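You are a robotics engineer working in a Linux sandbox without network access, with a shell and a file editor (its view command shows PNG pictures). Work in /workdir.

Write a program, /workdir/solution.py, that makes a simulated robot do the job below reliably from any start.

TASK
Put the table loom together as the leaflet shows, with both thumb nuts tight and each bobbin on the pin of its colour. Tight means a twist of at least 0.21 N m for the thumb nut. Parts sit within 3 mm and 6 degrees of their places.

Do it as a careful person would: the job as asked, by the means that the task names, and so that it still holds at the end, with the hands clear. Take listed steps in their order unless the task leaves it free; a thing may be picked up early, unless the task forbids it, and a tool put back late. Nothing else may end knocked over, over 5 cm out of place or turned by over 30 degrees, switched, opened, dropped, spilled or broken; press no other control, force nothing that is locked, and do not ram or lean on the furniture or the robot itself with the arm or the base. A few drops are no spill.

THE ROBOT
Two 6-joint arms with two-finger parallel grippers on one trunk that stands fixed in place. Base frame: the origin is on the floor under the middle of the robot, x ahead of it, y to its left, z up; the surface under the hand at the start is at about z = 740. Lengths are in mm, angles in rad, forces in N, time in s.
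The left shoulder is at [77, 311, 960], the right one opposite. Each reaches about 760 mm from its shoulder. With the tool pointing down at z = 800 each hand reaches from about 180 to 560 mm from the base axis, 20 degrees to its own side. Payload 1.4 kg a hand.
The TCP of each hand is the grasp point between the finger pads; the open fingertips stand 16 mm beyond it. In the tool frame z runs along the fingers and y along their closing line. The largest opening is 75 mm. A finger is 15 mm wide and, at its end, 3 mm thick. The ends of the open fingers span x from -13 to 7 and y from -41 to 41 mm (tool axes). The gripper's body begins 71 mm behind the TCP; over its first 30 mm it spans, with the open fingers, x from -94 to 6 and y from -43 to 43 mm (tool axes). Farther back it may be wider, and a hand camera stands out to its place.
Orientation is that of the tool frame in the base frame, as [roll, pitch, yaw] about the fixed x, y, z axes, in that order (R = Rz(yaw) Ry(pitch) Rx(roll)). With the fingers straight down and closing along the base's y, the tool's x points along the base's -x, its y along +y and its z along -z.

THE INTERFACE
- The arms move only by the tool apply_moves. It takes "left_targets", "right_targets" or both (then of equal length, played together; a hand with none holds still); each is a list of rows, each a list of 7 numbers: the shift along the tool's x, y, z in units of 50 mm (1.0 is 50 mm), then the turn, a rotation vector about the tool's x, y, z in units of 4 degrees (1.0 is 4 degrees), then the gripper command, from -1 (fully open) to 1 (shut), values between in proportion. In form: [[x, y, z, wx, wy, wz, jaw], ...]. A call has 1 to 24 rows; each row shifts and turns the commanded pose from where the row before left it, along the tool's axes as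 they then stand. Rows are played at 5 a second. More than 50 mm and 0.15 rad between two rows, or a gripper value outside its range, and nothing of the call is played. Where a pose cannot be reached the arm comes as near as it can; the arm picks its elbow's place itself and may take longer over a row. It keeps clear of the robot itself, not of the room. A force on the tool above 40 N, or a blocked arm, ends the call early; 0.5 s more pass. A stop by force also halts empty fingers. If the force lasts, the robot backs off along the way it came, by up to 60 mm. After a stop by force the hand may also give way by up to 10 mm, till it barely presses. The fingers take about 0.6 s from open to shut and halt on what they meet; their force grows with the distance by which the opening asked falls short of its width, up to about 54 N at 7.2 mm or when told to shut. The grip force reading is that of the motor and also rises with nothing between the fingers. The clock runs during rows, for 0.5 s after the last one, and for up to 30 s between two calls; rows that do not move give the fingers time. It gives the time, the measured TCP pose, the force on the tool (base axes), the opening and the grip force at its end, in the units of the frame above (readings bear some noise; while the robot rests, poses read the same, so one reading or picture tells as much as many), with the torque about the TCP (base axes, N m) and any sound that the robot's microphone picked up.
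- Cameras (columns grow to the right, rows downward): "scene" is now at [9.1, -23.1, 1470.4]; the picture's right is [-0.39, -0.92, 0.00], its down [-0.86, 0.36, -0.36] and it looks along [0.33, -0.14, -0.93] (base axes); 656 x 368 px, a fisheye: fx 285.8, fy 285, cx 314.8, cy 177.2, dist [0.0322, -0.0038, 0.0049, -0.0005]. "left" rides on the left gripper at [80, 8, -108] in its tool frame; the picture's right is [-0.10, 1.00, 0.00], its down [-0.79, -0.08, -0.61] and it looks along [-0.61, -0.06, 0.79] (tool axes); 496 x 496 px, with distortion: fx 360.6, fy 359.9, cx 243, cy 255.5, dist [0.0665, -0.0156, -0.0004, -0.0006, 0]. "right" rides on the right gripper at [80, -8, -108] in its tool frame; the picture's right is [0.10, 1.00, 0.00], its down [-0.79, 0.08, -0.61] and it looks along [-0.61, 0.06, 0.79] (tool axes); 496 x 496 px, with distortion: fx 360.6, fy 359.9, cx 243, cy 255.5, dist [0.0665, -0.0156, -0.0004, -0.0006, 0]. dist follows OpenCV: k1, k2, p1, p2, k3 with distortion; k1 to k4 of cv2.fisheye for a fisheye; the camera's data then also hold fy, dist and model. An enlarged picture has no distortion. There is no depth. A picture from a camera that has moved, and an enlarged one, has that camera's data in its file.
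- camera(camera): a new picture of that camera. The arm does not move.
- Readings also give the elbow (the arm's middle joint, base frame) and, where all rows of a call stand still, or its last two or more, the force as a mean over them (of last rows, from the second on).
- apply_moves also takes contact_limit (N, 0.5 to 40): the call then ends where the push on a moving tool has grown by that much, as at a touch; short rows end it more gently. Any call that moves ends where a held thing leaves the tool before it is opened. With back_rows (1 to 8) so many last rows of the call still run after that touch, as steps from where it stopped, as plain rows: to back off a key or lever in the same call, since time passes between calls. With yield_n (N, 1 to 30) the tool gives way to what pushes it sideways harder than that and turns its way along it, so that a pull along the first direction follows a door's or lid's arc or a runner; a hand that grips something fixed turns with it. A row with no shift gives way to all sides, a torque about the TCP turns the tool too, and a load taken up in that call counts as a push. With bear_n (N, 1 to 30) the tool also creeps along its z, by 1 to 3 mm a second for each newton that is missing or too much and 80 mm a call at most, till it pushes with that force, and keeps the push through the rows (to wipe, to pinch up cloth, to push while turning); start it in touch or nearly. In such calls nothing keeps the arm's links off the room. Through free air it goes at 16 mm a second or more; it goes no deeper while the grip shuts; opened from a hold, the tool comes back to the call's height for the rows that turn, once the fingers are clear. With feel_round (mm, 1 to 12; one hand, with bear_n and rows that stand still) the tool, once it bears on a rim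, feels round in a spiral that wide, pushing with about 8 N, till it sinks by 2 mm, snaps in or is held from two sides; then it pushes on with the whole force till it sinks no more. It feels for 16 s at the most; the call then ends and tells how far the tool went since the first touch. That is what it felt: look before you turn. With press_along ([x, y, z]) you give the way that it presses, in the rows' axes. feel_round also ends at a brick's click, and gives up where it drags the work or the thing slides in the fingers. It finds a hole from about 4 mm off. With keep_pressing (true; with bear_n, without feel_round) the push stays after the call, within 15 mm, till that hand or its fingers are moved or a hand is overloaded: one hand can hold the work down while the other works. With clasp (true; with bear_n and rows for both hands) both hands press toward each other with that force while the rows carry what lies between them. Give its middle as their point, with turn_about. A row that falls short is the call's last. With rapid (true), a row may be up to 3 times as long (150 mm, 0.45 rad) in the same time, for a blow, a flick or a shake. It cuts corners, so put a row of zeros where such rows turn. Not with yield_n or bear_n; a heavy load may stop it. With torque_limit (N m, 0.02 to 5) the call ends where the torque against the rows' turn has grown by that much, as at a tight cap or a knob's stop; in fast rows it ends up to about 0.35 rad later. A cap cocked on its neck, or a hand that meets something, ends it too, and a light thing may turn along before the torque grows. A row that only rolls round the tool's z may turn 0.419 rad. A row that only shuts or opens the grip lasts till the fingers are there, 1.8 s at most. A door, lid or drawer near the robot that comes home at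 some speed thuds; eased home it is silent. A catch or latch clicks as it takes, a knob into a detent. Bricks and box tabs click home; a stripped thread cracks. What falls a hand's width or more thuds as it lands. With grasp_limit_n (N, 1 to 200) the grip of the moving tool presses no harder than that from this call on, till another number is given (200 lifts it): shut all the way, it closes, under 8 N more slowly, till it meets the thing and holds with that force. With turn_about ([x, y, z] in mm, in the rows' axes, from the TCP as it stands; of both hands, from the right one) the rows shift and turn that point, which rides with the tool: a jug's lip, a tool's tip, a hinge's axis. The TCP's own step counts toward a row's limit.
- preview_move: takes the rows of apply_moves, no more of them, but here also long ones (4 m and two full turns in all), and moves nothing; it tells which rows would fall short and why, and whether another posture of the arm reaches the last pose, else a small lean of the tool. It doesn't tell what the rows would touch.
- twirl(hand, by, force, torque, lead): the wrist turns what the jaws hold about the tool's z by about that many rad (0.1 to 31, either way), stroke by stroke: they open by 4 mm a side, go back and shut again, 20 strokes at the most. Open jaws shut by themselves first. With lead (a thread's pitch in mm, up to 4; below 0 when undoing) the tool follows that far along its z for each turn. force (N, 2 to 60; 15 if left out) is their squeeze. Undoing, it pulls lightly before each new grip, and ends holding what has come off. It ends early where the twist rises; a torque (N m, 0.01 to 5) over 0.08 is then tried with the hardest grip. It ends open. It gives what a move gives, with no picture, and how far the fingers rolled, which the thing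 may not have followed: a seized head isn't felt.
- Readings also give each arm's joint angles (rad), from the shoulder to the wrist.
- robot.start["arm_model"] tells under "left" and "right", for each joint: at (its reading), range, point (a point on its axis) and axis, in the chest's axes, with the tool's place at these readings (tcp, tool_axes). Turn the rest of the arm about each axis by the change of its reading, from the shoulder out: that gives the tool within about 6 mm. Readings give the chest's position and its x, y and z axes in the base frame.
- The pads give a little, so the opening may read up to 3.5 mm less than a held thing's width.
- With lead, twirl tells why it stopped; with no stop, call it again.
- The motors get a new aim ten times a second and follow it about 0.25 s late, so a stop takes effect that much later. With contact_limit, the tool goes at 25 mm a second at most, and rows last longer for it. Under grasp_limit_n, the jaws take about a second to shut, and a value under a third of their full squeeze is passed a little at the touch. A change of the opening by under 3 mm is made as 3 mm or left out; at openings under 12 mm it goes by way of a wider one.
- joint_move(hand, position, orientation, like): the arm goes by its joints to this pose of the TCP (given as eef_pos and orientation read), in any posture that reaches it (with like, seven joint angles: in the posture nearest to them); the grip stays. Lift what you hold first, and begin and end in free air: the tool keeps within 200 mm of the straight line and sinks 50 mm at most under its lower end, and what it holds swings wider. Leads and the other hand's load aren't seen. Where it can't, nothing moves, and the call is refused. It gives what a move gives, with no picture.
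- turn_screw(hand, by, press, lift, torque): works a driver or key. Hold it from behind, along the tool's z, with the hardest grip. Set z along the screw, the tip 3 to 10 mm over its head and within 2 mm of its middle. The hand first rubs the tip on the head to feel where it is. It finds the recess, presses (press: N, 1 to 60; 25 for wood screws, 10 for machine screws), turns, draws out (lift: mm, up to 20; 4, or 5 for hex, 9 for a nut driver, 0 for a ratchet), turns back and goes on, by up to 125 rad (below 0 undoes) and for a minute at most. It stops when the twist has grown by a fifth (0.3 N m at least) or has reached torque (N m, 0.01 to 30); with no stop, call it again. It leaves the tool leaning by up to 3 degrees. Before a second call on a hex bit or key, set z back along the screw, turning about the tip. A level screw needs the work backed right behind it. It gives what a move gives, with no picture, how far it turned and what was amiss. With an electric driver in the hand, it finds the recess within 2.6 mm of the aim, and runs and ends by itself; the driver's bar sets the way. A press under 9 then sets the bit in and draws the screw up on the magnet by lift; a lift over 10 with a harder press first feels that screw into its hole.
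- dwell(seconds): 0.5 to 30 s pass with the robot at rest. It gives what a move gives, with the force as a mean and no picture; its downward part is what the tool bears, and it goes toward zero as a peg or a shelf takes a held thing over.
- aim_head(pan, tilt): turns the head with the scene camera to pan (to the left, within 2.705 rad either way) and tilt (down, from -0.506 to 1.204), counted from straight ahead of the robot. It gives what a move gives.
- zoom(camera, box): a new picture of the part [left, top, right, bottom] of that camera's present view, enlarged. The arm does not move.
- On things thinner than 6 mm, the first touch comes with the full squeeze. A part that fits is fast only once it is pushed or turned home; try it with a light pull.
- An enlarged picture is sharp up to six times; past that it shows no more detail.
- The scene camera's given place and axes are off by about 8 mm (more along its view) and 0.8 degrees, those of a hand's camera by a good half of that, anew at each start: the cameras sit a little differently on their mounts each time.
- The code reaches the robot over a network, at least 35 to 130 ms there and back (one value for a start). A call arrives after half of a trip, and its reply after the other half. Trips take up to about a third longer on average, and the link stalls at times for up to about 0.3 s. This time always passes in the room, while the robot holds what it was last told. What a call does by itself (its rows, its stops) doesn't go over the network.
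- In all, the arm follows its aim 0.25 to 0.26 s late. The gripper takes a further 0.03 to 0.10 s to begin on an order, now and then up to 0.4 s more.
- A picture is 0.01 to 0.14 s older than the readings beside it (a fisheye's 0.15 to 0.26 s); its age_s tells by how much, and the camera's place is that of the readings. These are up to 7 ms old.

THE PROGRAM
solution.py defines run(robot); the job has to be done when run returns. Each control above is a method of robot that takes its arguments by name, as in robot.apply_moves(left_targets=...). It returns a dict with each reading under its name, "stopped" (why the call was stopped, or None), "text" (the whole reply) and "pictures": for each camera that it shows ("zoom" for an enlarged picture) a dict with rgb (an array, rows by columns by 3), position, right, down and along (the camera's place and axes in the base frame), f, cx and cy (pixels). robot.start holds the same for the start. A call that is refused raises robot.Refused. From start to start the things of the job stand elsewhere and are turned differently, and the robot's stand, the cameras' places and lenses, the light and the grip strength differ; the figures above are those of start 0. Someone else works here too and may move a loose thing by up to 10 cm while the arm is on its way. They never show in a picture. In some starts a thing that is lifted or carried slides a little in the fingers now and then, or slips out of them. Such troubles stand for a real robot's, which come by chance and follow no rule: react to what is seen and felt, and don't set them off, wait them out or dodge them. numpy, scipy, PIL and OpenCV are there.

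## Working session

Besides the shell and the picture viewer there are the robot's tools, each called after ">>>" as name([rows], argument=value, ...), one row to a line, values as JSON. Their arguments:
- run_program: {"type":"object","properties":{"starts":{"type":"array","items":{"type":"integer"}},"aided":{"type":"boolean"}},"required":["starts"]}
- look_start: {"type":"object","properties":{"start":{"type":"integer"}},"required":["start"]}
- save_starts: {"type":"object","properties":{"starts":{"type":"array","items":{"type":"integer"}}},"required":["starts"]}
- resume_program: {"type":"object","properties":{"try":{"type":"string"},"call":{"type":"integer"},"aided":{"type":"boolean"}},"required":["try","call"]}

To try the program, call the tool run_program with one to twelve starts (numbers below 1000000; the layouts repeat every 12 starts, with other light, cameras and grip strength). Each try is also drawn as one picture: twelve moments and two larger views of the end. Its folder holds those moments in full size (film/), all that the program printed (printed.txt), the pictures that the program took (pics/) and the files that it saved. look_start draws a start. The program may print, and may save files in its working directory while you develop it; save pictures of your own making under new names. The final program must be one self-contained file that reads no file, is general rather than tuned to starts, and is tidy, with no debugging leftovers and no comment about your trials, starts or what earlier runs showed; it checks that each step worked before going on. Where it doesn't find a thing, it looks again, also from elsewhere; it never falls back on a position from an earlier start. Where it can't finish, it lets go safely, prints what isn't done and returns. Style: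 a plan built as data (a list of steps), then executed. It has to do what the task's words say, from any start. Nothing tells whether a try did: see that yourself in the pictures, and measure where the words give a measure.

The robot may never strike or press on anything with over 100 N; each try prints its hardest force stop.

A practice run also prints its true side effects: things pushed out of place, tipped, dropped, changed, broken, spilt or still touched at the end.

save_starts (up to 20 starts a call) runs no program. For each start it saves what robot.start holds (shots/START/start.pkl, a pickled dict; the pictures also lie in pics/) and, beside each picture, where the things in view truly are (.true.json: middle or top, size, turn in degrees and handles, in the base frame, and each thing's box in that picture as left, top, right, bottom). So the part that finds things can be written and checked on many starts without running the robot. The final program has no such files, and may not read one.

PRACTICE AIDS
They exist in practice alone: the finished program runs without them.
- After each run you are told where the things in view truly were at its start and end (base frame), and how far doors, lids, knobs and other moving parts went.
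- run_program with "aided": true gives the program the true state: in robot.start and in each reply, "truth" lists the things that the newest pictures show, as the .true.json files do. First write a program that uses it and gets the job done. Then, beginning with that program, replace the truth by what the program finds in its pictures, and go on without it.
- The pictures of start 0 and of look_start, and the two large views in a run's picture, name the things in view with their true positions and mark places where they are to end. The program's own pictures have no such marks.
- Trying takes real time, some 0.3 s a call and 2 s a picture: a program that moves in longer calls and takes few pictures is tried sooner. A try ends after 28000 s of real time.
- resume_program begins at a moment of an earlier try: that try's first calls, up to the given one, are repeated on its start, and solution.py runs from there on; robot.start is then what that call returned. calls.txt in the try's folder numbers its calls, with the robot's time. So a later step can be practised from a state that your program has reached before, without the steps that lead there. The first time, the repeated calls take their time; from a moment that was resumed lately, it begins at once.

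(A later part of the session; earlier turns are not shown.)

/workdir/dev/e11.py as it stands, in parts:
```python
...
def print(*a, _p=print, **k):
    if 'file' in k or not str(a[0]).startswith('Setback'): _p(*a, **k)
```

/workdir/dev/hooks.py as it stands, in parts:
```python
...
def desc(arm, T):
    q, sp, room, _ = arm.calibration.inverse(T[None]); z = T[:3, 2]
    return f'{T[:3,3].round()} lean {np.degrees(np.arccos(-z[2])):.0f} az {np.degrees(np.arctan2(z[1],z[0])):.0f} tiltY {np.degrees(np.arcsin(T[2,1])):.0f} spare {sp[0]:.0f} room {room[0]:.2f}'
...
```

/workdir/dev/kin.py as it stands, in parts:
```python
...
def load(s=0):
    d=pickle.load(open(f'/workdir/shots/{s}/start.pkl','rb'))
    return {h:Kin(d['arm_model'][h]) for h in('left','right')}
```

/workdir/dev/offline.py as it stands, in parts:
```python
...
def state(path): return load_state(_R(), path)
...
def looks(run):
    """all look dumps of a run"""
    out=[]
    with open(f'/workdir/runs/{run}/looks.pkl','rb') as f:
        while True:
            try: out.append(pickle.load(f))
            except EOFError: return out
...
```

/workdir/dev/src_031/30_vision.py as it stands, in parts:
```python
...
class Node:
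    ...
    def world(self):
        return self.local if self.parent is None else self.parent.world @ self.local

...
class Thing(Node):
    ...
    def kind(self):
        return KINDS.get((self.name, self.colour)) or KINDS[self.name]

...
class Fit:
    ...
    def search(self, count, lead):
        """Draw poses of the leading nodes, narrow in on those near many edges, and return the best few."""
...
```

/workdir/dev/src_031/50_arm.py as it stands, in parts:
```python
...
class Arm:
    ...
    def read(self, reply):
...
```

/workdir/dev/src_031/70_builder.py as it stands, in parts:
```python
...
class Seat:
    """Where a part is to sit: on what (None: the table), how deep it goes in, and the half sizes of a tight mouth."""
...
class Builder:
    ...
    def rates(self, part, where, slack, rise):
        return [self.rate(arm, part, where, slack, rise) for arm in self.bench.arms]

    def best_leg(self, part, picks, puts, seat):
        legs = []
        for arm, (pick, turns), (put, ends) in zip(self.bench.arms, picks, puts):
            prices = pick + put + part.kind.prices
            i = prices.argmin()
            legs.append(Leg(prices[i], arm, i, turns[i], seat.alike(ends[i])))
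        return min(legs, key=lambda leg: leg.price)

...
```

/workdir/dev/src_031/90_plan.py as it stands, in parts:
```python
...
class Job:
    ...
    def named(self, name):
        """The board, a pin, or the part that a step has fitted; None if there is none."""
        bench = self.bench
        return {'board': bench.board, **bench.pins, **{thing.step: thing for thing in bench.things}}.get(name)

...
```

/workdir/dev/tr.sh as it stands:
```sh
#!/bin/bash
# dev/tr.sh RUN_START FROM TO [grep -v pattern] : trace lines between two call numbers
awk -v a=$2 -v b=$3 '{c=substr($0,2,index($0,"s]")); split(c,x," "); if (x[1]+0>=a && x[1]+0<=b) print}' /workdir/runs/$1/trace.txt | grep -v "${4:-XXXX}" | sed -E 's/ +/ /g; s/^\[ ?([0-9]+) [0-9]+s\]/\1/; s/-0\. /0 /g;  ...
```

View /workdir/runs/031_start53/film.png

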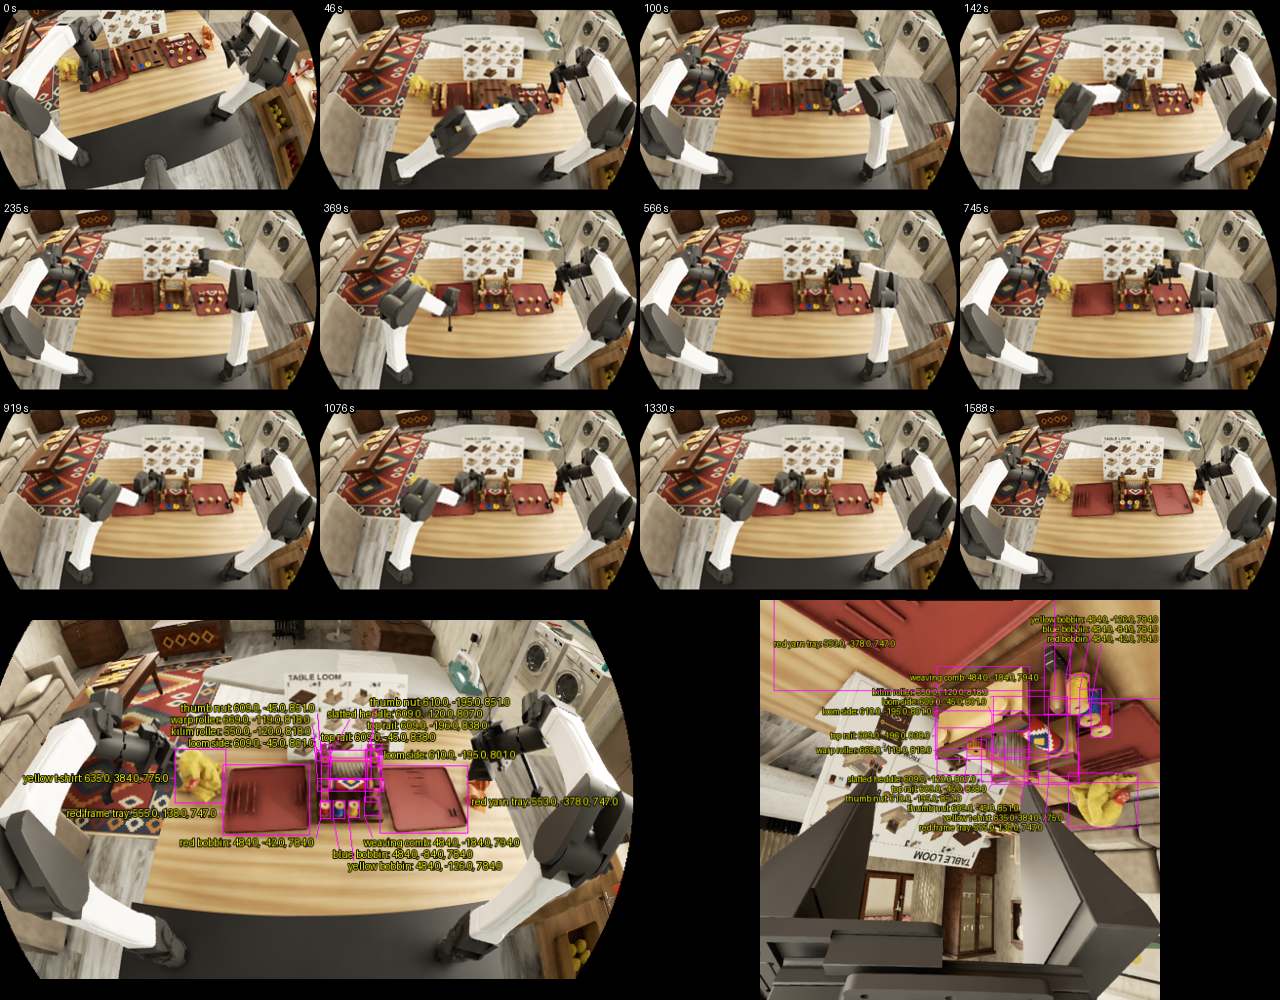

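```bash
cd /workdir && grep -n "STEP" runs/031_start53/trace.txt | sed -E 's/ +/ /g' | tr '\n' ';'; echo; a=$(grep "STEP fit the left rail" runs/031_start53/trace.txt | head -1 | sed -E 's/\[ *([0-9]+).*/\1/'); dev/tr.sh 031_start53 $a $((a+75)) "calib\|survey" 185
```

```text
10:[ 32 158s] STEP fit the right side;45:[ 81 302s] STEP fit the left side;71:[118 408s] STEP fit the heddle;107:[164 551s] STEP fit the warp roller;139:[211 688s] STEP fit the kilim roller;168:[252 810s] STEP fit the right rail;197:[293 933s] STEP fit the left rail;253:[372 1139s] STEP fit the right nut;279:[409 1242s] STEP tighten the right nut;389:[541 1888s] STEP fit the left nut;454:[631 2163s] STEP tighten the left nut;615:[823 3178s] STEP fit the yellow bobbin;641:[860 3253s] STEP fit the blue bobbin;667:[897 3327s] STEP fit the red bobbin;693:[934 3411s] STEP fit the comb;
293 p082 look right hand [ 0.1 0 0.2 0 -0.1 0 ] rest [ 0.8 665.9] grades 0.81
293 saved state 293
293 STEP fit the left rail
293 direct 4.4
293 leg 4.4 left pick [474 131 761.] lean 45 az 4 tiltY 0 spare 213 room 0.90 put [529 -47 849.] lean 45 az -0 tiltY 0 spare 54 room 1.04 grip [-80.9 0 17.1]
295 lag [ 0.9 -0.6 -0.2 0 -0.5 0.1] bias [-0.3 0.3 1.6 0.1 0.1 0.1] trail [ 1 1 1 -1 1 1.]
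296 p083 look left hand [ 0.1 0.2 0.1 -0.1 0 0 ] rest [ 0.8 87.5] rail [-0.3 0.7 0 0 0 0 ] [ 1 97.] grades 0.79 0.95
297 lag [-0.4 -1.8 -0.6 -0.4 0.1 -0.2] bias [ 0.6 -0.3 1.4 0.1 -0.4 0.2] trail [ 1 1 1 -1 1 1.]
298 p084 look left hand [-0.1 -0.3 -0.2 0 0 0 ] rest [ 0.9 48.8] rail [ 0.1 0.1 0 0 0.1 -0.1] [ 1 71.] grades 0.87 0.98
298 at grip, off [ 0.1 1.2 0.2 0.4 -0.2 0.3]
299 width 17.0 of 18.0
301 p085 look left hand [0 0 0.3 0 0 0 ] rest [ 0.8 84 ] rail [ 0.1 0 -0.1 -0.1 0 0 ] [ 1 69.] grades 0.78 0.98
303 lag [ 0.3 1.2 -0.6 0.3 0.1 0.1] bias [ 0.2 -2.1 0.8 -0.3 -0.3 0 ] trail [ 1 1 1 -1 1 1.]
306 p086 look left hand [ 0 -0.2 0.2 0 -0.1 -0.1] rest [ 0.9 1526.2] rail [ 0.3 -0.2 -0.2 -0.4 0.1 0.5] [ 1 198.] grades 0.79 0.93
307 lag [-0.4 0.7 -0.6 0.1 0.2 0.1] bias [ 0.5 -0.9 0.2 0 -0.2 0.1] trail [ 1 1 1 -1 1 1.]
310 p087 look left hand [-0.2 -0.8 -0.2 0 0 -0.1] rest [ 0.9 1613.2] rail [ 0.1 -0.1 -0.3 -0.2 0 0.4] [ 1 222.5] grades 0.75 0.97
310 over seat, off [-0.4 -2.1 0.7 0.3 -0.2 -0.4] truth-est [0.5 0.1 0.2] tilt 0
311 lag [-0.3 -1.5 1.4 0 -0.1 -0.1] bias [ 0.1 -0.2 -0.4 0.1 0 0.3] trail [ 1 1 1 -1 1 1.]
314 p088 look left hand [ 0.3 0.6 0 0 0 0 ] rest [ 0.9 1599 ] rail [-0.3 0 0.4 -0.3 0 0 ] [ 1 219.] grades 0.77 0.96
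314 over seat, off [ 1.2 3.1 -1.6 0.2 0.1 0.3] truth-est [ 1 0.1 -0.6] tilt 1
315 lag [ 0.1 0.8 -0.2 -0.3 0 -0.2] bias [-0.2 -1.7 1 0.1 -0.1 0.1] trail [ 1 1 1 -1 1 1.]
318 p089 look left hand [ 0.2 -0.2 0 0 0 0 ] rest [ 0.9 1632.5] rail [ 0.2 0 -0.3 0 0 0.2] [ 1 223.5] grades 0.77 0.96
318 over seat, off [-0.4 -1 0.3 0.5 0 0.2] truth-est [ 0.5 0 -0.5] tilt 1
319 pressed, off [ 8.8 -5.5 21.9 -1.7 -3.2 0.5] F [-0.1 0.4 4.6]
322 p090 look left hand [ 0.1 -0.6 0.5 0 -0.1 0 ] rest [ 0.9 1603.3] rail [-0.1 0.2 -0.2 -0.3 -0.1 0.2] [ 1 240.] grades 0.75 0.92
322 seen, off [ 8.6 -5.9 22.8 -1.5 -3.4 0.7] truth-est [ 0.8 -0.3 0.1] tilt 4
323 pressed, off [ 7.2 -2.7 20.2 -0.7 -2.6 0.8] F [-1.1 0.6 6.7]
326 p091 look left hand [ 0.3 0.2 1.2 0 -0.1 0.1] rest [ 0.9 1569.5] rail [-0.7 0.5 -0.4 -0.4 -0.6 -0.1] [ 1 231.5] grades 0.59 0.91
326 seen, off [ 7.7 -1.4 22.3 -0.6 -3.2 1.2] truth-est [ 0.6 -0.4 0.7] tilt 4
328 lag [ 0.5 1.5 -0.9 0.2 0.3 0.3] bias [-0.1 -0.9 0.9 -0.3 -0.1 -0.1] trail [-0.9 1 1 -1 -1 1 ]
331 p092 look left hand [-1 -1.1 -2.1 0 0.1 -0.1] rest [ 0.9 1633.4] rail [ 0.5 -0.1 0.1 0 0.2 0.2] [ 0.9 232.5] grades 0.79 0.85
331 over seat, off [-1.7 -4 -0.6 0 -0.1 -0.6] truth-est [ 0.7 0.1 -0.6] tilt 2
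332 lag [ 0.6 0.2 0.4 0 0 -0.1] bias [ 0.4 0.6 -0.1 -0.1 0.1 0.2] trail [-0.9 1 1 -1 -1 1 ]
335 p093 look left hand [0 -0.4 0.4 0 0 -0.1] rest [ 0.9 1630.3] rail [-0.3 0 -0.4 0 -0.1 0 ] [ 1 228.5] grades 0.78 0.97
335 over seat, off [-0.7 -0.7 0.6 0 -0.1 0 ] truth-est [ 0.7 -0.2 0.3] tilt 1
336 pressed, off [ 9.5 -3 21.4 -2.2 -2.8 0.8] F [-1 -0.5 4.3]
339 p094 look left hand [ 0.5 0.5 1 0 -0.1 0.1] rest [ 0.9 1622.7] rail [-0.2 0.2 0.1 -0.2 -0.1 -0.1] [ 1 230.] grades 0.68 0.95
339 seen, off [10 -1.6 22.6 -2.2 -3 1.1] truth-est [ 0.9 -0.3 0.3] tilt 5
340 pressed, off [10.1 0.9 19.9 -1.1 -2.5 1.3] F [-1.2 0.4 7 ]
343 p095 look left hand [ 0.4 0.4 1.6 0 -0.1 0.1] rest [ 0.9 1616 ] rail [-0.9 0.4 0 -0.1 -0.6 -0.2] [ 1 229.5] grades 0.58 0.93
343 seen, off [11.4 2.3 22.3 -1.2 -3.2 1.5] truth-est [0.8 0.3 0.6] tilt 4
345 lag [-0.1 0.4 -1.7 0.2 -0.4 0.1] bias [ 1 0.9 0.4 -0.1 0.1 0.1] trail [-0.9 1 1 -1 -1 1 ]
348 p096 look left hand [-0.6 -0.5 -1.8 0 0.1 -0.1] rest [ 0.9 1665.6] rail [ 0.5 -0.2 -0.1 0.1 0.1 0.3] [ 1 230.5] grades 0.79 0.94
348 over seat, off [-1.3 -2.4 0 -0.1 0.5 -0.6] truth-est [ 0.8 -0.4 -0.1] tilt 2
349 lag [-2 -1 -0.4 -0.1 0.3 -0.4] bias [ 0.8 1.2 -1.3 0.1 -0.2 0.2] trail [-0.9 1 1 -1 -1 1 ]
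352 p097 look left hand [-0.1 -0.4 -0.3 0 0 -0.1] rest [ 0.9 1648.2] rail [ 0 -0.1 -0.1 0.1 0 0 ] [ 1 229.5] grades 0.76 0.88
352 over seat, off [ 1.7 0.7 0.7 0 -0.4 0.3] truth-est [ 0.9 -0.5 0.1] tilt 2
353 pressed, off [-0.8 0 -1.3 -0.1 0.1 0.1] F [ 0 -0.9 1.7]
356 p098 look left hand [ 0.4 0.2 1 0 -0.1 0 ] rest [ 0.9 1690.3] rail [-0.3 -0.3 -0.2 0.5 -0.2 -0.4] [ 0.9 218 ] grades 0.75 0.88
356 seen, off [ 0.1 0.2 0.2 -0.9 -0.1 0.1] truth-est [ 0.9 0 -0.3] tilt 2
361 p099 look left hand [-0.6 -0.9 -0.9 0 0 -0.1] rest [ 0.9 1764.2] rail [ 0.2 0.5 0 0.8 -0.2 -0.2] [ 0.9 276.5] grades 0.75 0.90
361 released, off [ 0.2 0.5 0 0.8 -0.2 -0.2] truth-est [ 0.7 -0.1 -0.1] tilt 0
```

```bash
cd /workdir && dev/tr.sh 031_start53 541 622 "calib\|survey\|lag" 175; a=$(grep "STEP fit the right nut" runs/031_start50/trace.txt | tail -1 | sed -E 's/\[ *([0-9]+).*/\1/'); dev/tr.sh 031_start50 $a $((a+55)) "calib\|survey\|lag\|look" 175
```

```text
541 p132 look right hand [-0.4 0.1 -0.4 0 0 0 ] rest [ 0.8 643.3] grades 0.82
541 saved state 541
541 STEP fit the left nut
541 direct 3.5
541 leg 3.5 right pick [ 453 -392 762.] lean 45 az 30 tiltY -0 spare 229 room 0.85 put [607 -52 869.] lean 45 az 60 tiltY 0 spare 30 room 0.90 grip [-4.9 0 18.6]
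544 p133 look right hand [-0.4 0.5 -0.8 0.1 0.1 0 ] rest [ 0.9 398.9] nut [ 0.5 0 0 0 0 0 ] [ 0.9 57 ] grades 0.81 0.88
546 p134 look right hand [ 0.4 -0.4 0.3 0 0 0 ] rest [ 0.9 263.4] nut [-0.1 0 0 0 0 0 ] [ 0.9 49 ] grades 0.81 0.90 !roller 0.32/16
546 at grip, off [ 2.4 -0.8 2.1 -0.1 -0.3 -0.2]
548 p135 look right hand [ 0 0 -0.1 0.1 0 0 ] rest [ 0.9 234.4] nut [ 0.1 0 0.1 0 0 0 ] [ 1 49.] grades 0.83 0.97
548 at grip, off [-1.1 0 -0.4 -0.2 0.1 0 ]
549 width 26.2 of 28.4
551 p136 look right hand [ 0.1 0.3 0.4 0 0 0 ] rest [ 0.9 445 ] nut [0 0 -0.2 0 0 0 ] [ 1 62.] grades 0.77 0.89
556 p137 look right hand [ 0.1 0.1 0 0 0 0 ] rest [ 0.9 2066.7] nut [ 0.2 0 -0.4 0 -0.5 0 ] [ 1 81.] grades 0.84 0.88
560 p138 look right hand [ 0.2 -0.1 -0.3 0 0 0 ] rest [ 0.9 1903.3] nut [ 0.2 0 -0.2 0 0.2 0 ] [ 1 72.] grades 0.74 0.92
560 over seat, off [ 1.6 0.5 -0.6 -0.4 0.1 0.2] truth-est [ 0.2 -0.2 0 ] tilt 1
564 p139 look right hand [ 0.1 0.1 0.2 0 0 0 ] rest [ 0.9 1947.1] nut [ 0.1 0 -0.2 0 0 0 ] [ 0.9 78 ] grades 0.75 0.75
564 over seat, off [-0.1 -0.3 1.9 -0.2 -0.2 -0.4] truth-est [ 0.9 -0.3 -0.5] tilt 1
565 pressed, off [ 6.2 2.5 11.4 0.9 -2.2 0.1] F [-0.6 0.3 3 ]
568 p140 look right hand [0 0.4 0 0 0 0 ] rest [ 0.8 1873.1] nut [-0.2 0 0.4 0.2 0.3 -0.2] [ 1 77.] grades 0.61 0.90
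568 seen, off [ 6.3 3.4 11.3 0.5 -2.2 0.1] truth-est [0.7 0.2 0.1] tilt 2
569 pressed, off [ 2.9 1.2 2.6 0.3 -0.7 0 ] F [-0.1 -1 3.3]
572 p141 look right hand [ 0.5 0.1 1 0 0 0 ] rest [ 0.9 1840.5] nut [ 0.3 -0.3 -0.7 -0.1 -0.4 0.1] [ 1 67.] grades 0.75 0.92
572 seen, off [ 3.4 0.5 3.9 0.7 -0.9 0 ] truth-est [0.4 0.1 0.6] tilt 1
577 p142 look right hand [ 0.5 -0.4 -0.4 0 0 0 ] rest [ 0.9 1952.7] nut [ 0.1 0 0 0 0.2 0 ] [ 0.9 76 ] grades 0.75 0.82
577 over seat, off [ 0.7 -1.3 1.8 -0.2 0 0.2] truth-est [ 0.5 -0.4 -0.5] tilt 1
578 pressed, off [ 9.4 3 10.9 1 -2.2 -0.3] F [1.3 0.7 4 ]
581 p143 look right hand [-0.1 0.4 0.2 0 0 0 ] rest [ 0.8 1776.5] nut [0 0 0.2 0 0.4 0 ] [ 1 73.] grades 0.54 0.89 !heddle 0.35/278
581 seen, off [ 9.2 3.7 11.1 0.6 -2.1 -0.3] truth-est [ 0.2 -0.2 0.3] tilt 2
582 pressed, off [ 3.8 2.7 3.7 0.5 -1 -0.3] F [0.6 0.4 5.2]
585 p144 look right hand [ 0 0.3 0.3 0 0 0 ] rest [ 0.8 1808.6] nut [ 0.1 0.1 -0.2 0 0.1 0 ] [ 0.9 67 ] grades 0.57 0.79 !heddle 0.38/246
585 seen, off [ 3.6 2.8 4.1 0.4 -1 -0.3] truth-est [0.6 0.6 0.4] tilt 1
590 p145 look right hand [-0.3 0 -1 0 0 0 ] rest [ 0.8 1947.8] nut [0 0 0 0 0 0.] [ 1 75.] grades 0.80 0.91
590 over seat, off [ 4.5 -1 2.3 0.5 -0.7 -0.3] truth-est [0.8 0.2 0.1] tilt 1
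594 p146 look right hand [ 0.6 -0.1 0.4 0 0 0 ] rest [ 0.9 1874.3] nut [ 0.1 0 -0.6 0 -0.8 0 ] [ 0.9 76 ] grades 0.70 0.72
594 over seat, off [-4.1 2.4 -5 0.5 0.5 0.4] truth-est [ 1.1 0 0.4] tilt 1
598 p147 look right hand [ 0.2 0 0.2 0 0 0 ] rest [ 0.9 1980.1] nut [ 0 0 0.1 0 0.2 0 ] [ 0.9 77 ] grades 0.75 0.86
598 over seat, off [-0.1 -2.1 2.1 -0.4 0.3 -0.3] truth-est [ 1.2 -0.6 0.3] tilt 1
599 pressed, off [ 8.1 1.2 11.4 0.7 -2.4 -0.3] F [ 0.3 -0.3 3.6]
602 p148 look right hand [ 0 0.1 0.1 0 0 0 ] rest [ 0.8 1880.5] nut [ 0.1 -0.1 0.2 0.1 0.5 -0.1] [ 1 73.] grades 0.61 0.89
602 seen, off [ 8.2 1.3 11.3 0.2 -2.2 -0.3] truth-est [ 0.3 0 0.1] tilt 2
603 pressed, off [ 6.9 3.9 9.5 1.2 -1.8 0.3] F [0.4 0.1 3.8]
606 p149 look right hand [0 0.6 1.2 0 0 0 ] rest [ 0.8 1792.1] nut [-0.3 0 0.5 0 0.2 0 ] [ 0.9 76 ] grades 0.54 0.88 !heddle 0.36/277
606 seen, off [ 7.1 5.4 10.7 1.1 -1.7 0.3] truth-est [0.2 1.1 0.8] tilt 2
611 p150 look right hand [-0.2 -0.1 -0.9 0 0 0 ] rest [ 0.9 1914.5] nut [0 0 -0.1 0 -0.2 0 ] [ 1 73.] grades 0.75 0.92
611 over seat, off [-0.7 -0.2 -1.2 0.4 -0.1 -0.1] truth-est [ 0.9 0.4 -0.5] tilt 0
612 pressed, off [-0.2 0.3 0.1 0.1 0.1 0.2] F [-2.2 -0.3 0.1]
615 p151 look right hand [ 0.4 -0.1 -0.1 0 0 0 ] rest [ 0.9 1892.5] nut [ 0.1 0 -0.1 0.1 -0.3 -0.1] [ 0.9 69 ] grades 0.74 0.83
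615 seen, off [-0.2 0.1 0.1 0.2 -0.3 0.2] truth-est [0.9 0.2 0.2] tilt 0
620 p152 look right hand [ 0.1 0.3 0.4 0 0 0 ] rest [ 0.9 2115.5] nut [ 0 0.1 0 -0.1 0 0 ] [ 1 155.] grades 0.85 0.94
620 released, off [ 0 0.1 0 -0.1 0 0 ] truth-est [ 0.9 -0.8 -0.6] tilt 0
347 p094 examine bobbin 0.95/257 at [ 583.6 -246.4 767.2] lean 0 moved [-0.8 0.5 1.2 0.2 -0.2 -4.6] overlap False truth-est [ 2.4 -1.6 -1.2]* tilt 0
347 saved state 347
347 STEP fit the right nut
347 direct 2.6
347 leg 2.6 right pick [ 448 -276 762.] lean 45 az -35 tiltY 0 spare 252 room 0.69 put [ 606 -147 869.] lean 45 az 65 tiltY -0 spare 42 room 0.87 grip [-4.9 0 18.6]
352 at grip, off [-0.4 0.7 0.1 0.1 -0.1 0.2]
353 width 27.5 of 28.4
364 over seat, off [ 1 0.6 2 0.2 -0.4 0 ] truth-est [-0.3 0.1 0.5] tilt 0
365 pressed, off [ 4 1 9 0.6 -1.1 0.2] F [-2.1 0.5 2.2]
368 seen, off [ 4.6 0.7 10.6 0.7 -1.2 0.1] truth-est [ 0.4 -0.1 0 ] tilt 1
369 pressed, off [ 6.9 2.2 9 1.6 -1.4 0.3] F [-0.6 -0.6 5.6]
372 seen, off [ 7.1 2.3 10.4 2.5 -1.9 0.6] truth-est [ 0.9 -0.1 0.2] tilt 2
377 over seat, off [-0.8 -1 -3.4 -1.1 0.8 -0.5] truth-est [-0.6 0.4 -0.2] tilt 1
381 over seat, off [ 1.5 1.1 1.8 0.4 -0.3 0.4] truth-est [ 0.2 0.4 -0.3] tilt 0
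382 pressed, off [10 1.4 9.6 0.6 -2.2 -0.3] F [ 2.8 -0.4 5.3]
385 seen, off [10 1.5 10.6 0.7 -2.3 -0.3] truth-est [ 0 0 -0.1] tilt 2
386 pressed, off [ 7.6 2 10.1 0.9 -1.7 -0.3] F [ 1.9 -0.5 5.5]
389 seen, off [ 7.8 1.9 10.6 0.8 -1.6 -0.3] truth-est [ 0.2 0.7 0 ] tilt 2
394 over seat, off [-0.5 -0.1 -2.6 -0.4 0.3 -0.1] truth-est [0.1 0.7 0.1] tilt 0
395 pressed, off [0 -0.4 -1.4 -0.3 0.1 -0.1] F [0.5 0.1 1.4]
398 seen, off [0 -0.3 -0.2 -0.1 0 -0.1] truth-est [-0.3 0.9 -0.2] tilt 0
```

```bash
cd /workdir && cat > dev/step.sh <<'E'
#!/bin/bash
# dev/step.sh RUN_START "step words" N_CALLS [grep -v] [width]: trace from the first begin of a step
a=$(grep "STEP.*$2" /workdir/runs/$1/trace.txt | head -1 | sed -E 's/\[ *([0-9]+).*/\1/'); /workdir/dev/tr.sh $1 $a $((a+$3)) "calib\|survey\|saved\|${4:-XXXX}" ${5:-175}
E
chmod +x dev/step.sh; dev/step.sh 031_start49 heddle 70 "look"; dev/step.sh 031_start55 "warp roller" 140 "look\|lag"
```

```text
121 STEP fit the heddle
121 direct 2.7
121 leg 2.7 left pick [535 96 851.] lean 83 az -0 tiltY 0 spare 231 room 0.31 put [610 -45 856.] lean 82 az -90 tiltY -0 spare 24 room 0.31 grip [-25.2 0 107.7]
123 lag [-0.2 0.7 -0.8 0.3 0.1 -0.1] bias [ 1.9 -0.3 2.3 -0.3 -0.2 -0.1] trail [ 1 1 -0.6 -1 1 1 ]
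125 lag [-0.1 -0.4 -0.6 0.1 0.1 0.2] bias [ 1.7 0.4 1.5 0.1 -0.1 -0.2] trail [ 1 1 -1 -1 1 1.]
126 at grip, off [-0.1 0.3 0.8 0 -0.1 -0.2]
127 width 9.2 of 10.0
131 lag [-0.4 0.6 -1.4 -0.1 0.4 0.1] bias [ 1.6 -0.1 0.9 0.1 0 0 ] trail [-1 1 1 -1 -1 -1.]
135 lag [ 1.4 0.3 1.7 -0.1 -0.6 -0.1] bias [ 1.2 0.5 -0.5 0 0.4 0.1] trail [-0.7 1 0.4 -1 -0.7 -0.8]
138 over seat, off [-2.2 0.7 -2.1 0.1 0.7 0.1] truth-est [0 0.3 0.8] tilt 9
139 lag [-2.2 0.4 -3.1 0.2 0.4 -0.3] bias [ 2.7 0.8 1.2 -0.1 -0.2 0.1] trail [-1 1 -1 -1 -1 -1.]
142 over seat, off [ 3.3 -0.8 3.1 -0.2 -0.6 0.2] truth-est [-1.2 -0.4 0.9] tilt 10
143 lag [ 1.3 -0.4 3.2 -0.3 -0.3 0.1] bias [ 0.4 1.2 -1.9 0.1 0.3 -0.2] trail [-1 1 -1 -1 -1 -1.]
146 over seat, off [-2.4 0.2 -2.8 0.2 0.3 -0.1] truth-est [-0.4 0.8 0.6] tilt 9
147 lag [-1.7 0.6 -7.1 0.4 0.9 0.3] bias [ 1.8 0.8 1.3 -0.2 -0.1 -0.2] trail [-1 1 -1 -1 -1 -1.]
150 over seat, off [ 3.2 -1.4 7.1 -0.3 -1 -0.3] truth-est [ 0.3 -0.1 0 ] tilt 10
151 lag [ 1.2 -1 4.6 -0.2 -0.7 -0.4] bias [ 0.1 1.4 -5.8 0.2 0.8 0.2] trail [-1 1 -1 -1 -1 -1.]
154 over seat, off [-2.8 1.3 -4.9 0.1 0.8 0.3] truth-est [-0.5 0.7 0.6] tilt 8
155 lag [ 2.4 1.2 2.2 -0.2 -0.5 0 ] bias [ 1.4 0.4 -1.2 0 0.1 -0.2] trail [-1 1 -1 -1 -1 -1.]
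158 over seat, off [-2.9 -1 -1.6 0.2 0.4 0 ] truth-est [0.1 0.1 0.5] tilt 9
159 lag [-2.8 0.1 -0.5 0.3 0.4 0.2] bias [ 3.8 1.6 1 -0.2 -0.4 -0.3] trail [-1 1 -1 -1 -1 -1.]
162 over seat, off [ 3.4 -0.3 0.3 -0.3 -0.4 -0.2] truth-est [-0.6 0.8 0.7] tilt 10
163 lag [-0.2 0.2 -2.7 -0.3 0 -0.1] bias [ 1 1.7 0.5 0.2 0 0 ] trail [-1 1 -1 -1 -1 -1.]
166 over seat, off [ 0.6 0.2 3 0.3 -0.1 0.2] truth-est [ 0 0 -0.1] tilt 9
167 pressed, off [-0.9 0.3 -1.3 -0.2 -0.2 -0.2] F [-1.3 -0.6 2.8]
170 seen, off [-0.6 0 -0.5 -0.6 -0.1 -0.5] truth-est [-0.3 0.4 0.5] tilt 0
175 released, off [ 0.6 0.4 -0.2 -0.1 -0.7 0 ] truth-est [0.2 0.5 0.2] tilt 0
186 STEP fit the warp roller
186 direct 5.7
186 leg 5.7 right pick [ 645 -433 768.] lean 24 az -0 tiltY 24 spare 18 room 0.73 put [ 663 -162 827.] lean 40 az 0 tiltY 40 spare 75 room 0.28 grip [92 0 10.]
189 lag [ 0.4 0.7 -1.1 0.2 0 0 ] bias [0 0 0 0 0 0.] trail [ 1 1 -1 -1 1 1.]
191 lag [-0.9 -0.5 1.3 -0.1 0.2 -0.1] bias [ 0.4 0.7 -1.1 0.2 0 0 ] trail [ 1 1 -1 -1 1 1.]
166 STEP fit the warp roller
166 direct inf
166 leg 12.4 right pick [ 653 -241 769.] lean 25 az 20 tiltY 24 spare 30 room 0.50 put [426 -80 767.] lean 8 az -60 tiltY 0 spare 99 room 0.66 grip [-92.3 0 10.2]
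172 at grip, off [ 2.3 -0.3 1.2 0.2 -0.3 -0.3]
174 at grip, off [ 0.8 -0.4 1.3 -0.2 -0.2 -0.9]
175 width 22.9 of 23.4
187 over seat, off [-0.6 0.8 -0.9 -0.2 -0.2 0.1] truth-est [0.6 0.1 0.6] tilt 19
188 pressed, off [-0.8 -1.4 -0.8 -0.3 0.1 0 ] F [0.6 0.5 1.3]
191 seen, off [-1.5 0.1 -0.8 -0.2 0.2 0.1] truth-est [0.6 0.4 0.5] tilt 19
196 released, off [-4.7 -1.5 -0.7 0 0 0.2] truth-est [0.5 0.3 0.4] tilt 31
196 direct 3.0
196 leg 3.0 right pick [328 77 765.] lean 8 az 30 tiltY -8 spare 80 room 0.81 put [ 662 -162 827.] lean 40 az -0 tiltY 40 spare 73 room 0.31 grip [92 0 10.]
201 at grip, off [-3 1.5 0.1 -0.2 0.2 0.2]
203 at grip, off [ 1.7 0.8 2.3 0.4 -0.2 -0.1]
204 width 22.9 of 23.4
216 over seat, off [ 0.8 -1.2 0.6 0.1 -0.1 0.1] truth-est [0.2 0.4 0.4] tilt 20
220 over seat, off [-1.6 0.1 -1.7 -0.2 0.3 0 ] truth-est [ 0.6 0 -0.3] tilt 20
224 over seat, off [ 2.9 1.6 1.9 0.1 -0.3 0 ] truth-est [0.1 0.5 0.1] tilt 20
228 over seat, off [-1.4 0.4 -0.2 0 0 0 ] truth-est [ 0.4 -0.3 0.2] tilt 20
229 pressed, off [-0.2 -3.1 -2.7 -0.2 0.5 -0.5] F [-0.2 -0.2 0.5]
232 seen, off [ 0.1 -2.7 -1.5 0.2 0.6 -0.3] truth-est [-0.1 0 0.5] tilt 19
237 released, off [-0.3 -2.7 -1.3 0.1 0 -0.2] truth-est [ 0.3 -0.2 0.3] tilt 20
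237 SETBACK the warp roller does not sit in its place
249 STEP fit the warp roller
249 direct 3.5
249 leg 3.5 right pick [ 662 -165 825.] lean 40 az -0 tiltY 40 spare 73 room 0.31 put [ 662 -162 827.] lean 40 az -0 tiltY 40 spare 73 room 0.31 grip [92 0 10.]
255 at grip, off [-0.7 -0.7 -1.2 -0.3 -0.2 -0.4]
256 width 22.9 of 23.4
267 over seat, off [-2 0 -2.3 0.1 0.4 0 ] truth-est [0 0.1 0.3] tilt 19
271 over seat, off [ 0.7 0.1 2 0.1 -0.1 0 ] truth-est [0.3 0.1 0 ] tilt 20
272 pressed, off [-0.5 -0.5 -0.9 -0.4 0.4 -0.1] F [-0.8 -0.5 0.1]
275 seen, off [-0.5 -0.7 -1 -0.2 0.5 0 ] truth-est [ 0.5 -0.1 0 ] tilt 19
280 released, off [ 0.3 -1 -1.4 0 0 -0.2] truth-est [0.7 0.2 0.4] tilt 9
292 STEP fit the kilim roller
292 direct 2.7
292 leg 2.7 right pick [ 597 -339 767.] lean 18 az 60 tiltY -10 spare 32 room 0.37 put [547 -74 827.] lean 18 az 57 tiltY -10 spare 33 room 0.61 grip [-3.2 1.4 8.2]
297 at grip, off [-2.4 1.6 -0.5 0.1 0.2 0 ]
299 at grip, off [ 0.4 -1.1 -0.8 -0.2 0 -0.1]
300 width 30.9 of 32.6
```

```bash
cd /workdir && cat > /tmp/ro.py <<'E'
import glob,pickle,numpy as np,sys
np.set_printoptions(precision=1,suppress=True,linewidth=200)
for d in sorted(glob.glob(f'/workdir/runs/{sys.argv[1]}_start*')):
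    S=sorted(glob.glob(d+'/state_*.pkl'),key=lambda p:int(p.split('_')[-1][:-4]))
    rows={}
    for p in S:
        s=pickle.load(open(p,'rb'))
        for n in s['nodes']:
            if n['name']=='roller' and n['step']:
                x0=85 if n['colour']=='white' else -35
                rows.setdefault(n['step'],[]).append(np.r_[n['local'][:3,3]-(x0,0,79),n['anchor'][:3,3]-(x0,0,79)])
    for k,v in rows.items():
        v=np.array(v); print(d[-2:],k[:4],'anchor',v[0,3:],'first',v[0,:3],'last',v[-1,:3],'y',v[:,1])
E
python3 /tmp/ro.py 031; cat > /tmp/l2.py <<'E'
import glob,re,numpy as np
np.set_printoptions(precision=2,suppress=True)
seqs=[]
for f in sorted(glob.glob('/workdir/runs/0[23][91]_start*/trace.txt')):
    cur=[]; on=True
    for l in open(f):
        if ' leg ' in l or '  width' in l or 'stroke' in l or 'pressed' in l or 'nut at' in l:
            if len(cur)>1: seqs.append(np.array(cur))
            cur=[]; on='nut at' not in l
        m=re.search(r'lag \[(.*?)\] bias \[(.*?)\]',l)
        if m and on:
            lag,b=(np.array(x.split(),float) for x in m.groups()); cur.append(np.r_[lag+b,b])
print(len(seqs))
for s0 in (1,.7,.5):
  for s in (1,.7,.5,.3):
    E=[[],[]]
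    for q in seqs:
        b=q[0,6:].copy()
        for i,r in enumerate(q):
            e=r[:6]-b
            if i: E[i>1].append(e)
            b=b+(s if i else s0)*e
    print(s0,s,[(len(e),np.sqrt((np.array(e)**2).mean(0))[:3]) for e in E])
E
python3 /tmp/l2.py
```

```text
48 warp anchor [-0.6 -0.2 -1.4] first [-0.  -0.5 -1.4] last [ 0.  -0.5 -1.4] y [-0.5 -0.3 -0.3 -0.6 -0.3 -0.   0.  -0.7 -0.4 -0.3 -0.4 -0.5]
48 kili anchor [-0.7 -0.1 -1.5] first [-0.4 -0.1 -1.5] last [ 0.1 -0.7 -1.5] y [-0.1 -0.8 -0.9 -0.4 -1.3 -1.2 -1.  -0.6 -0.4 -0.4 -0.7]
49 warp anchor [ 0.2  0.5 -1.2] first [ 0.9  0.4 -1.2] last [-0.2  0.7 -1.3] y [ 0.4  0.2  0.4  0.3  0.2 -0.4 -0.3  0.6  0.7  0.5  0.8  0.7]
49 kili anchor [-0.7 -0.2 -1.4] first [-0.6 -0.4 -1.4] last [ 0.   0.1 -1.4] y [-0.4 -0.6 -0.9 -0.5 -1.6 -1.5 -0.1  0.1  0.2  0.2  0.1]
50 warp anchor [-0.7 -0.2 -1.4] first [-0.3 -0.1 -1.4] last [-0.4  0.4 -1.4] y [-0.1 -0.2  0.1 -0.2 -0.  -0.  -0.5 -0.7  0.4  0.5  0.6  0.4  0.4]
50 kili anchor [-0.8  0.2 -1.5] first [-0.6  0.1 -1.5] last [ 0.1  0.5 -1.5] y [ 0.1 -0.2 -0.5 -0.4 -0.2 -1.4 -1.2  0.6  0.5  0.8  0.7  0.5]
51 warp anchor [ 0.3  0.2 -1.4] first [ 0.7  0.1 -1.4] last [ 0.5 -0.1 -1.4] y [ 0.1  0.1  0.1  0.1  0.2 -0.  -0.2 -0.1  0.1 -0.3 -0.  -0.1]
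51 kili anchor [-0.2  0.  -1.6] first [ 0.1  0.  -1.6] last [ 0.7 -0.8 -1.6] y [ 0.  -0.3 -0.3  0.  -0.6 -0.6 -1.2 -1.1 -0.9 -0.7 -0.8]
52 warp anchor [-0.4 -1.  -1.3] first [ 0.  -0.9 -1.3] last [-0.5 -0.2 -1.3] y [-0.9 -1.  -1.  -1.1 -0.9 -1.6 -1.3 -0.5 -0.4 -0.9 -0.5 -0.2]
52 kili anchor [-0.5  0.  -1.3] first [-0.5 -0.3 -1.3] last [ 0.1 -1.3 -1.3] y [-0.3 -0.4 -0.5 -0.3 -1.7 -1.7 -1.7 -1.4 -1.4 -1.3 -1.3]
53 warp anchor [-0.4  0.1 -1.2] first [-0.2 -0.2 -1.2] last [-0.4  0.6 -1.2] y [-0.2 -0.1 -0.2  0.4  0.7 -1.1 -1.1  0.5  0.7  0.8  0.4  0.6]
53 kili anchor [-0.8 -0.1 -1.4] first [-0.8 -0.2 -1.4] last [ 0.2 -0.  -1.3] y [-0.2 -0.4  0.5  0.8 -1.3 -1.7 -0.4 -0.1 -0.2 -0.1 -0. ]
54 warp anchor [-0.6 -1.3 -1.4] first [ 0.2 -1.2 -1.4] last [ 0.4 -1.5 -1.4] y [-1.2 -1.6 -1.4 -1.3 -1.3 -1.3 -1.3 -1.4 -1.6 -1.4 -1.5 -1.5]
54 kili anchor [-0.8  0.3 -1.6] first [-0.2  0.1 -1.6] last [-0.   0.4 -1.6] y [ 0.1 -0.4 -0.2  0.1 -0.5 -0.4  0.1 -0.4 -0.4 -0.7  0.4]
55 warp anchor [ 0.3 -1.  -1.4] first [ 0.8 -0.8 -1.4] last [ 0.1 -1.3 -1.4] y [-0.8 -1.2 -0.8 -1.1 -0.9 -1.3 -1.1 -1.3 -1.3 -1.1 -1.2 -1.3]
55 kili anchor [-0.9 -0.7 -1.5] first [-0.8 -0.8 -1.5] last [-0.4 -1.6 -1.5] y [-0.8 -1.2 -1.3 -1.  -1.7 -1.8 -2.1 -1.7 -1.8 -1.6 -1.6]
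56 warp anchor [-0.3  0.3 -1.3] first [-0.1  0.3 -1.3] last [-0.   0.6 -1.3] y [ 0.3  0.2  0.1 -0.1  0.2 -0.2 -0.9  0.2  0.7  0.6  0.5  0.6]
56 kili anchor [-0.4  0.2 -1.5] first [-0.3  0.1 -1.5] last [ 0.2  0.8 -1.5] y [ 0.1 -0.2 -0.4 -0.3 -1.3 -1.2  0.4  0.7  0.8  0.8  0.8]
57 warp anchor [-0.1 -0.1 -1.3] first [ 0.3 -0.2 -1.3] last [ 0.1 -0.5 -1.3] y [-0.2 -0.4 -0.5 -0.4 -0.4 -0.2 -0.4 -0.3 -0.3 -0.3 -0.5 -0.5]
57 kili anchor [-0.9  0.4 -1.5] first [-0.8  0.2 -1.5] last [ 0.6 -0.8 -1.5] y [ 0.2 -0.1  0.   0.3 -1.1 -1.1 -1.3 -1.1 -1.1 -1.  -0.8]
58 warp anchor [ 0.7 -0.5 -1.4] first [ 1.3 -0.4 -1.4] last [ 0.6 -0.6 -1.5] y [-0.4 -0.6 -0.7 -0.6 -0.8 -0.9 -0.7 -0.4 -0.5 -0.8 -0.7 -0.5 -0.7 -0.6]
58 kili anchor [-0.4 -0.6 -1.6] first [ 0.3 -1.  -1.6] last [ 1.  -1.3 -1.6] y [-1.  -1.3 -1.  -1.1 -1.8 -1.8 -1.4 -1.3 -1.3 -1.2 -1.4 -1.1 -1.3]
59 warp anchor [-0.6  0.2 -1.3] first [-0.1  0.3 -1.3] last [-0.   0.2 -1.3] y [ 0.3  0.2  0.3  0.2  0.1 -0.1  0.8 -0.1  0.1  0.2  0.3  0.2]
59 kili anchor [-1.1  0.1 -1.4] first [-0.7 -0.3 -1.4] last [ 0.1 -0.3 -1.4] y [-0.3 -0.4 -0.4 -0.3 -1.7 -1.7 -0.8 -0.4 -0.3 -0.4 -0.3]
668
1 1 [(668, array([0.96, 0.84, 1.55])), (185, array([1.19, 0.96, 1.91]))]
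1 0.7 [(668, array([0.96, 0.84, 1.55])), (185, array([1.07, 0.86, 1.72]))]
1 0.5 [(668, array([0.96, 0.84, 1.55])), (185, array([1.07, 0.86, 1.72]))]
1 0.3 [(668, array([0.96, 0.84, 1.55])), (185, array([1.13, 0.9 , 1.84]))]
0.7 1 [(668, array([1.  , 0.8 , 1.48])), (185, array([1.19, 0.96, 1.91]))]
0.7 0.7 [(668, array([1.  , 0.8 , 1.48])), (185, array([1.07, 0.85, 1.72]))]
0.7 0.5 [(668, array([1.  , 0.8 , 1.48])), (185, array([1.06, 0.83, 1.7 ]))]
0.7 0.3 [(668, array([1.  , 0.8 , 1.48])), (185, array([1.09, 0.84, 1.76]))]
0.5 1 [(668, array([1.16, 0.87, 1.63])), (185, array([1.19, 0.96, 1.91]))]
0.5 0.7 [(668, array([1.16, 0.87, 1.63])), (185, array([1.08, 0.85, 1.72]))]
0.5 0.5 [(668, array([1.16, 0.87, 1.63])), (185, array([1.07, 0.82, 1.71]))]
0.5 0.3 [(668, array([1.16, 0.87, 1.63])), (185, array([1.11, 0.84, 1.78]))]
```

```bash
cd /workdir && cat > /tmp/ce.py <<'E'
exec(open('/workdir/dev/offline.py').read())
import re
for k in sys.argv[1:]:
    run=f'/workdir/runs/031_start{k}'
    c=[re.match(r'\[\s*(\d+)',l)[1] for l in open(run+'/trace.txt') if 'STEP fit the yellow' in l][0]
    job=state(f'{run}/state_{c}.pkl'); B=job.builder
    for n in ('warp roller','kilim roller'):
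        part=job.named(n); picks=B.rates(part,part.world,B.PICK_SLACK,24); leg=B.best_leg(part,picks,picks,Seat(None,part.world))
        print(k,n,[round(p[0].min(),1) for p in picks],round(leg.price,1),leg.arm.name,desc(leg.arm,part.world@leg.turn@part.kind.grips[leg.grip]))
E
(python3 /tmp/ce.py 48 49 50 51 52 53 > /tmp/o1 2>&1 &  python3 /tmp/ce.py 54 55 56 57 58 59 > /tmp/o2 2>&1; wait); cat /tmp/o1 /tmp/o2 | sed -E 's/ +/ /g; s/np.float64//g'; python3 - <<'E'
import pickle
f=open('/workdir/runs/031_start54/looks.pkl','rb'); L=[]
while True:
    try: L.append(pickle.load(f))
    except EOFError: break
print([t for t in L[-1]['truth'] if 'roller' in t['name']])
last=None
for d in L:
    r=[(t['name'][:4],t['centre']) for t in d['truth'] if 'roller' in t['name'] and t['centre'][2]>810]
    if len(r)==2 and r!=last: print(d['calls'],r); last=r
E
grep STEP runs/031_start54/trace.txt | sed -E 's/ +/ /g' | tr '\n' ';'
```

```text
48 warp roller [(inf), (1.8)] 5.6 right [ 662. -162. 823.] lean 41 az 12 tiltY 40 spare 77 room 0.35
48 kilim roller [(0.2), (0.1)] 0.7 right [547. -73. 822.] lean 25 az 38 tiltY -20 spare 74 room 0.95
49 warp roller [(2.2), (inf)] 6.4 left [664. 23. 823.] lean 48 az -10 tiltY -48 spare 61 room 0.22
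49 kilim roller [(0.2), (0.1)] 0.7 right [548. -73. 822.] lean 25 az 38 tiltY -20 spare 72 room 0.94
50 warp roller [(inf), (inf)] inf left [665. -90. 822.] lean 53 az 50 tiltY 40 spare -223 room 0.08
50 kilim roller [(0.2), (0.1)] 0.7 right [548. -71. 822.] lean 25 az 38 tiltY -20 spare 72 room 0.93
51 warp roller [(inf), (2.6)] 7.3 right [664. -64. 823.] lean 48 az 11 tiltY 48 spare 72 room 0.27
51 kilim roller [(0.1), (0.1)] 0.8 left [548. 32. 821.] lean 30 az -50 tiltY 20 spare 67 room 0.97
52 warp roller [(inf), (inf)] inf left [ 666. -143. 822.] lean 53 az 50 tiltY 40 spare -267 room 0.01
52 kilim roller [(0.2), (0.1)] 0.6 right [ 549. -126. 822.] lean 25 az 37 tiltY -20 spare 92 room 0.81
53 warp roller [(3.8), (inf)] 9.7 left [666. -29. 821.] lean 48 az -10 tiltY -48 spare 36 room 0.07
53 kilim roller [(0.2), (0.1)] 0.6 right [ 549. -126. 822.] lean 25 az 38 tiltY -20 spare 91 room 0.82
54 warp roller [(inf), (1.6)] 5.3 right [664. -64. 823.] lean 48 az 10 tiltY 48 spare 70 room 0.24
54 kilim roller [(0.1), (0.1)] 0.7 left [548. 34. 821.] lean 30 az -51 tiltY 20 spare 69 room 0.97
55 warp roller [(inf), (2.1)] 6.3 right [ 664. -164. 821.] lean 48 az 10 tiltY 48 spare 96 room 0.36
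55 kilim roller [(0.2), (0.1)] 0.7 right [548. -76. 822.] lean 25 az 38 tiltY -20 spare 73 room 0.94
56 warp roller [(2.8), (inf)] 7.7 left [663. 23. 823.] lean 48 az -10 tiltY -48 spare 59 room 0.22
56 kilim roller [(0.2), (0.1)] 0.7 right [547. -72. 822.] lean 25 az 38 tiltY -20 spare 72 room 0.90
57 warp roller [(inf), (1.5)] 5.0 right [665. -62. 823.] lean 48 az 10 tiltY 48 spare 75 room 0.26
57 kilim roller [(0.1), (0.1)] 0.8 left [550. 34. 821.] lean 36 az -60 tiltY 20 spare 79 room 0.95
58 warp roller [(inf), (inf)] inf left [665. -41. 822.] lean 53 az 50 tiltY 40 spare -184 room 0.15
58 kilim roller [(0.1), (0.1)] 0.8 right [548. -25. 821.] lean 36 az 59 tiltY -20 spare 79 room 0.97
59 warp roller [(inf), (inf)] inf left [666. -90. 822.] lean 53 az 50 tiltY 40 spare -226 room 0.08
59 kilim roller [(0.2), (0.1)] 0.7 right [548. -73. 821.] lean 30 az 51 tiltY -20 spare 80 room 0.83
[{'name': 'kilim roller', 'centre': [551.0, 29.0, 818.0], 'size': [198.0, 32.0, 32.0], 'yaw': -90.0, 'tilt': 9, 'foot_top_z': [799.0, 836.0]}, {'name': 'warp roller', 'centre': [671.0, 27.0, 818.0], 'size': [198.0, 32.0, 32.0], 'yaw': -90.0, 'tilt': 27, 'foot_top_z': [796.0, 839.0]}]
215 [('kili', [550.0, 28.0, 860.0]), ('warp', [669.0, 29.0, 818.0])]
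219 [('kili', [550.0, 30.0, 845.0]), ('warp', [669.0, 29.0, 818.0])]
223 [('kili', [550.0, 31.0, 819.0]), ('warp', [669.0, 29.0, 818.0])]
228 [('kili', [549.0, 30.0, 818.0]), ('warp', [669.0, 29.0, 818.0])]
346 [('kili', [549.0, 31.0, 818.0]), ('warp', [669.0, 29.0, 818.0])]
378 [('kili', [549.0, 30.0, 818.0]), ('warp', [669.0, 30.0, 818.0])]
385 [('kili', [550.0, 28.0, 818.0]), ('warp', [670.0, 28.0, 818.0])]
406 [('kili', [550.0, 29.0, 818.0]), ('warp', [670.0, 29.0, 818.0])]
413 [('kili', [550.0, 28.0, 818.0]), ('warp', [670.0, 28.0, 818.0])]
420 [('kili', [550.0, 29.0, 818.0]), ('warp', [670.0, 29.0, 818.0])]
427 [('kili', [550.0, 28.0, 818.0]), ('warp', [670.0, 28.0, 818.0])]
434 [('kili', [550.0, 29.0, 818.0]), ('warp', [670.0, 29.0, 818.0])]
439 [('kili', [550.0, 28.0, 818.0]), ('warp', [670.0, 28.0, 818.0])]
474 [('kili', [550.0, 30.0, 818.0]), ('warp', [670.0, 29.0, 818.0])]
531 [('kili', [551.0, 30.0, 818.0]), ('warp', [670.0, 29.0, 818.0])]
569 [('kili', [551.0, 30.0, 818.0]), ('warp', [671.0, 29.0, 818.0])]
575 [('kili', [551.0, 30.0, 818.0]), ('warp', [671.0, 30.0, 818.0])]
589 [('kili', [551.0, 31.0, 818.0]), ('warp', [671.0, 31.0, 818.0])]
596 [('kili', [551.0, 31.0, 818.0]), ('warp', [671.0, 32.0, 818.0])]
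602 [('kili', [551.0, 31.0, 818.0]), ('warp', [671.0, 31.0, 818.0])]
610 [('kili', [551.0, 29.0, 818.0]), ('warp', [671.0, 30.0, 818.0])]
624 [('kili', [551.0, 30.0, 818.0]), ('warp', [670.0, 31.0, 818.0])]
631 [('kili', [551.0, 30.0, 818.0]), ('warp', [671.0, 31.0, 818.0])]
638 [('kili', [551.0, 29.0, 818.0]), ('warp', [671.0, 31.0, 818.0])]
645 [('kili', [551.0, 30.0, 818.0]), ('warp', [670.0, 31.0, 818.0])]
652 [('kili', [551.0, 30.0, 818.0]), ('warp', [670.0, 30.0, 818.0])]
659 [('kili', [551.0, 30.0, 818.0]), ('warp', [670.0, 31.0, 818.0])]
664 [('kili', [551.0, 31.0, 818.0]), ('warp', [671.0, 32.0, 818.0])]
669 [('kili', [551.0, 31.0, 818.0]), ('warp', [670.0, 31.0, 818.0])]
679 [('kili', [551.0, 29.0, 818.0]), ('warp', [671.0, 30.0, 818.0])]
689 [('kili', [551.0, 30.0, 818.0]), ('warp', [671.0, 31.0, 818.0])]
699 [('kili', [551.0, 30.0, 818.0]), ('warp', [671.0, 32.0, 818.0])]
709 [('kili', [551.0, 30.0, 818.0]), ('warp', [672.0, 28.0, 818.0])]
721 [('kili', [551.0, 29.0, 818.0]), ('warp', [671.0, 28.0, 818.0])]
736 [('kili', [551.0, 29.0, 818.0]), ('warp', [671.0, 27.0, 818.0])]
[ 32 177s] STEP fit the right side;[ 80 308s] STEP fit the left side;[117 411s] STEP fit the heddle;[163 525s] STEP fit the warp roller;[202 631s] STEP fit the kilim roller;[239 746s] STEP fit the right rail;[276 844s] STEP fit the left rail;[313 946s] STEP fit the right nut;[362 1092s] STEP tighten the right nut;[493 1707s] STEP fit the left nut;[547 1854s] STEP tighten the left nut;[752 2701s] STEP fit the yellow bobbin;[789 2818s] STEP fit the blue bobbin;[826 2929s] STEP fit the red bobbin;[867 3057s] STEP fit the comb;
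```

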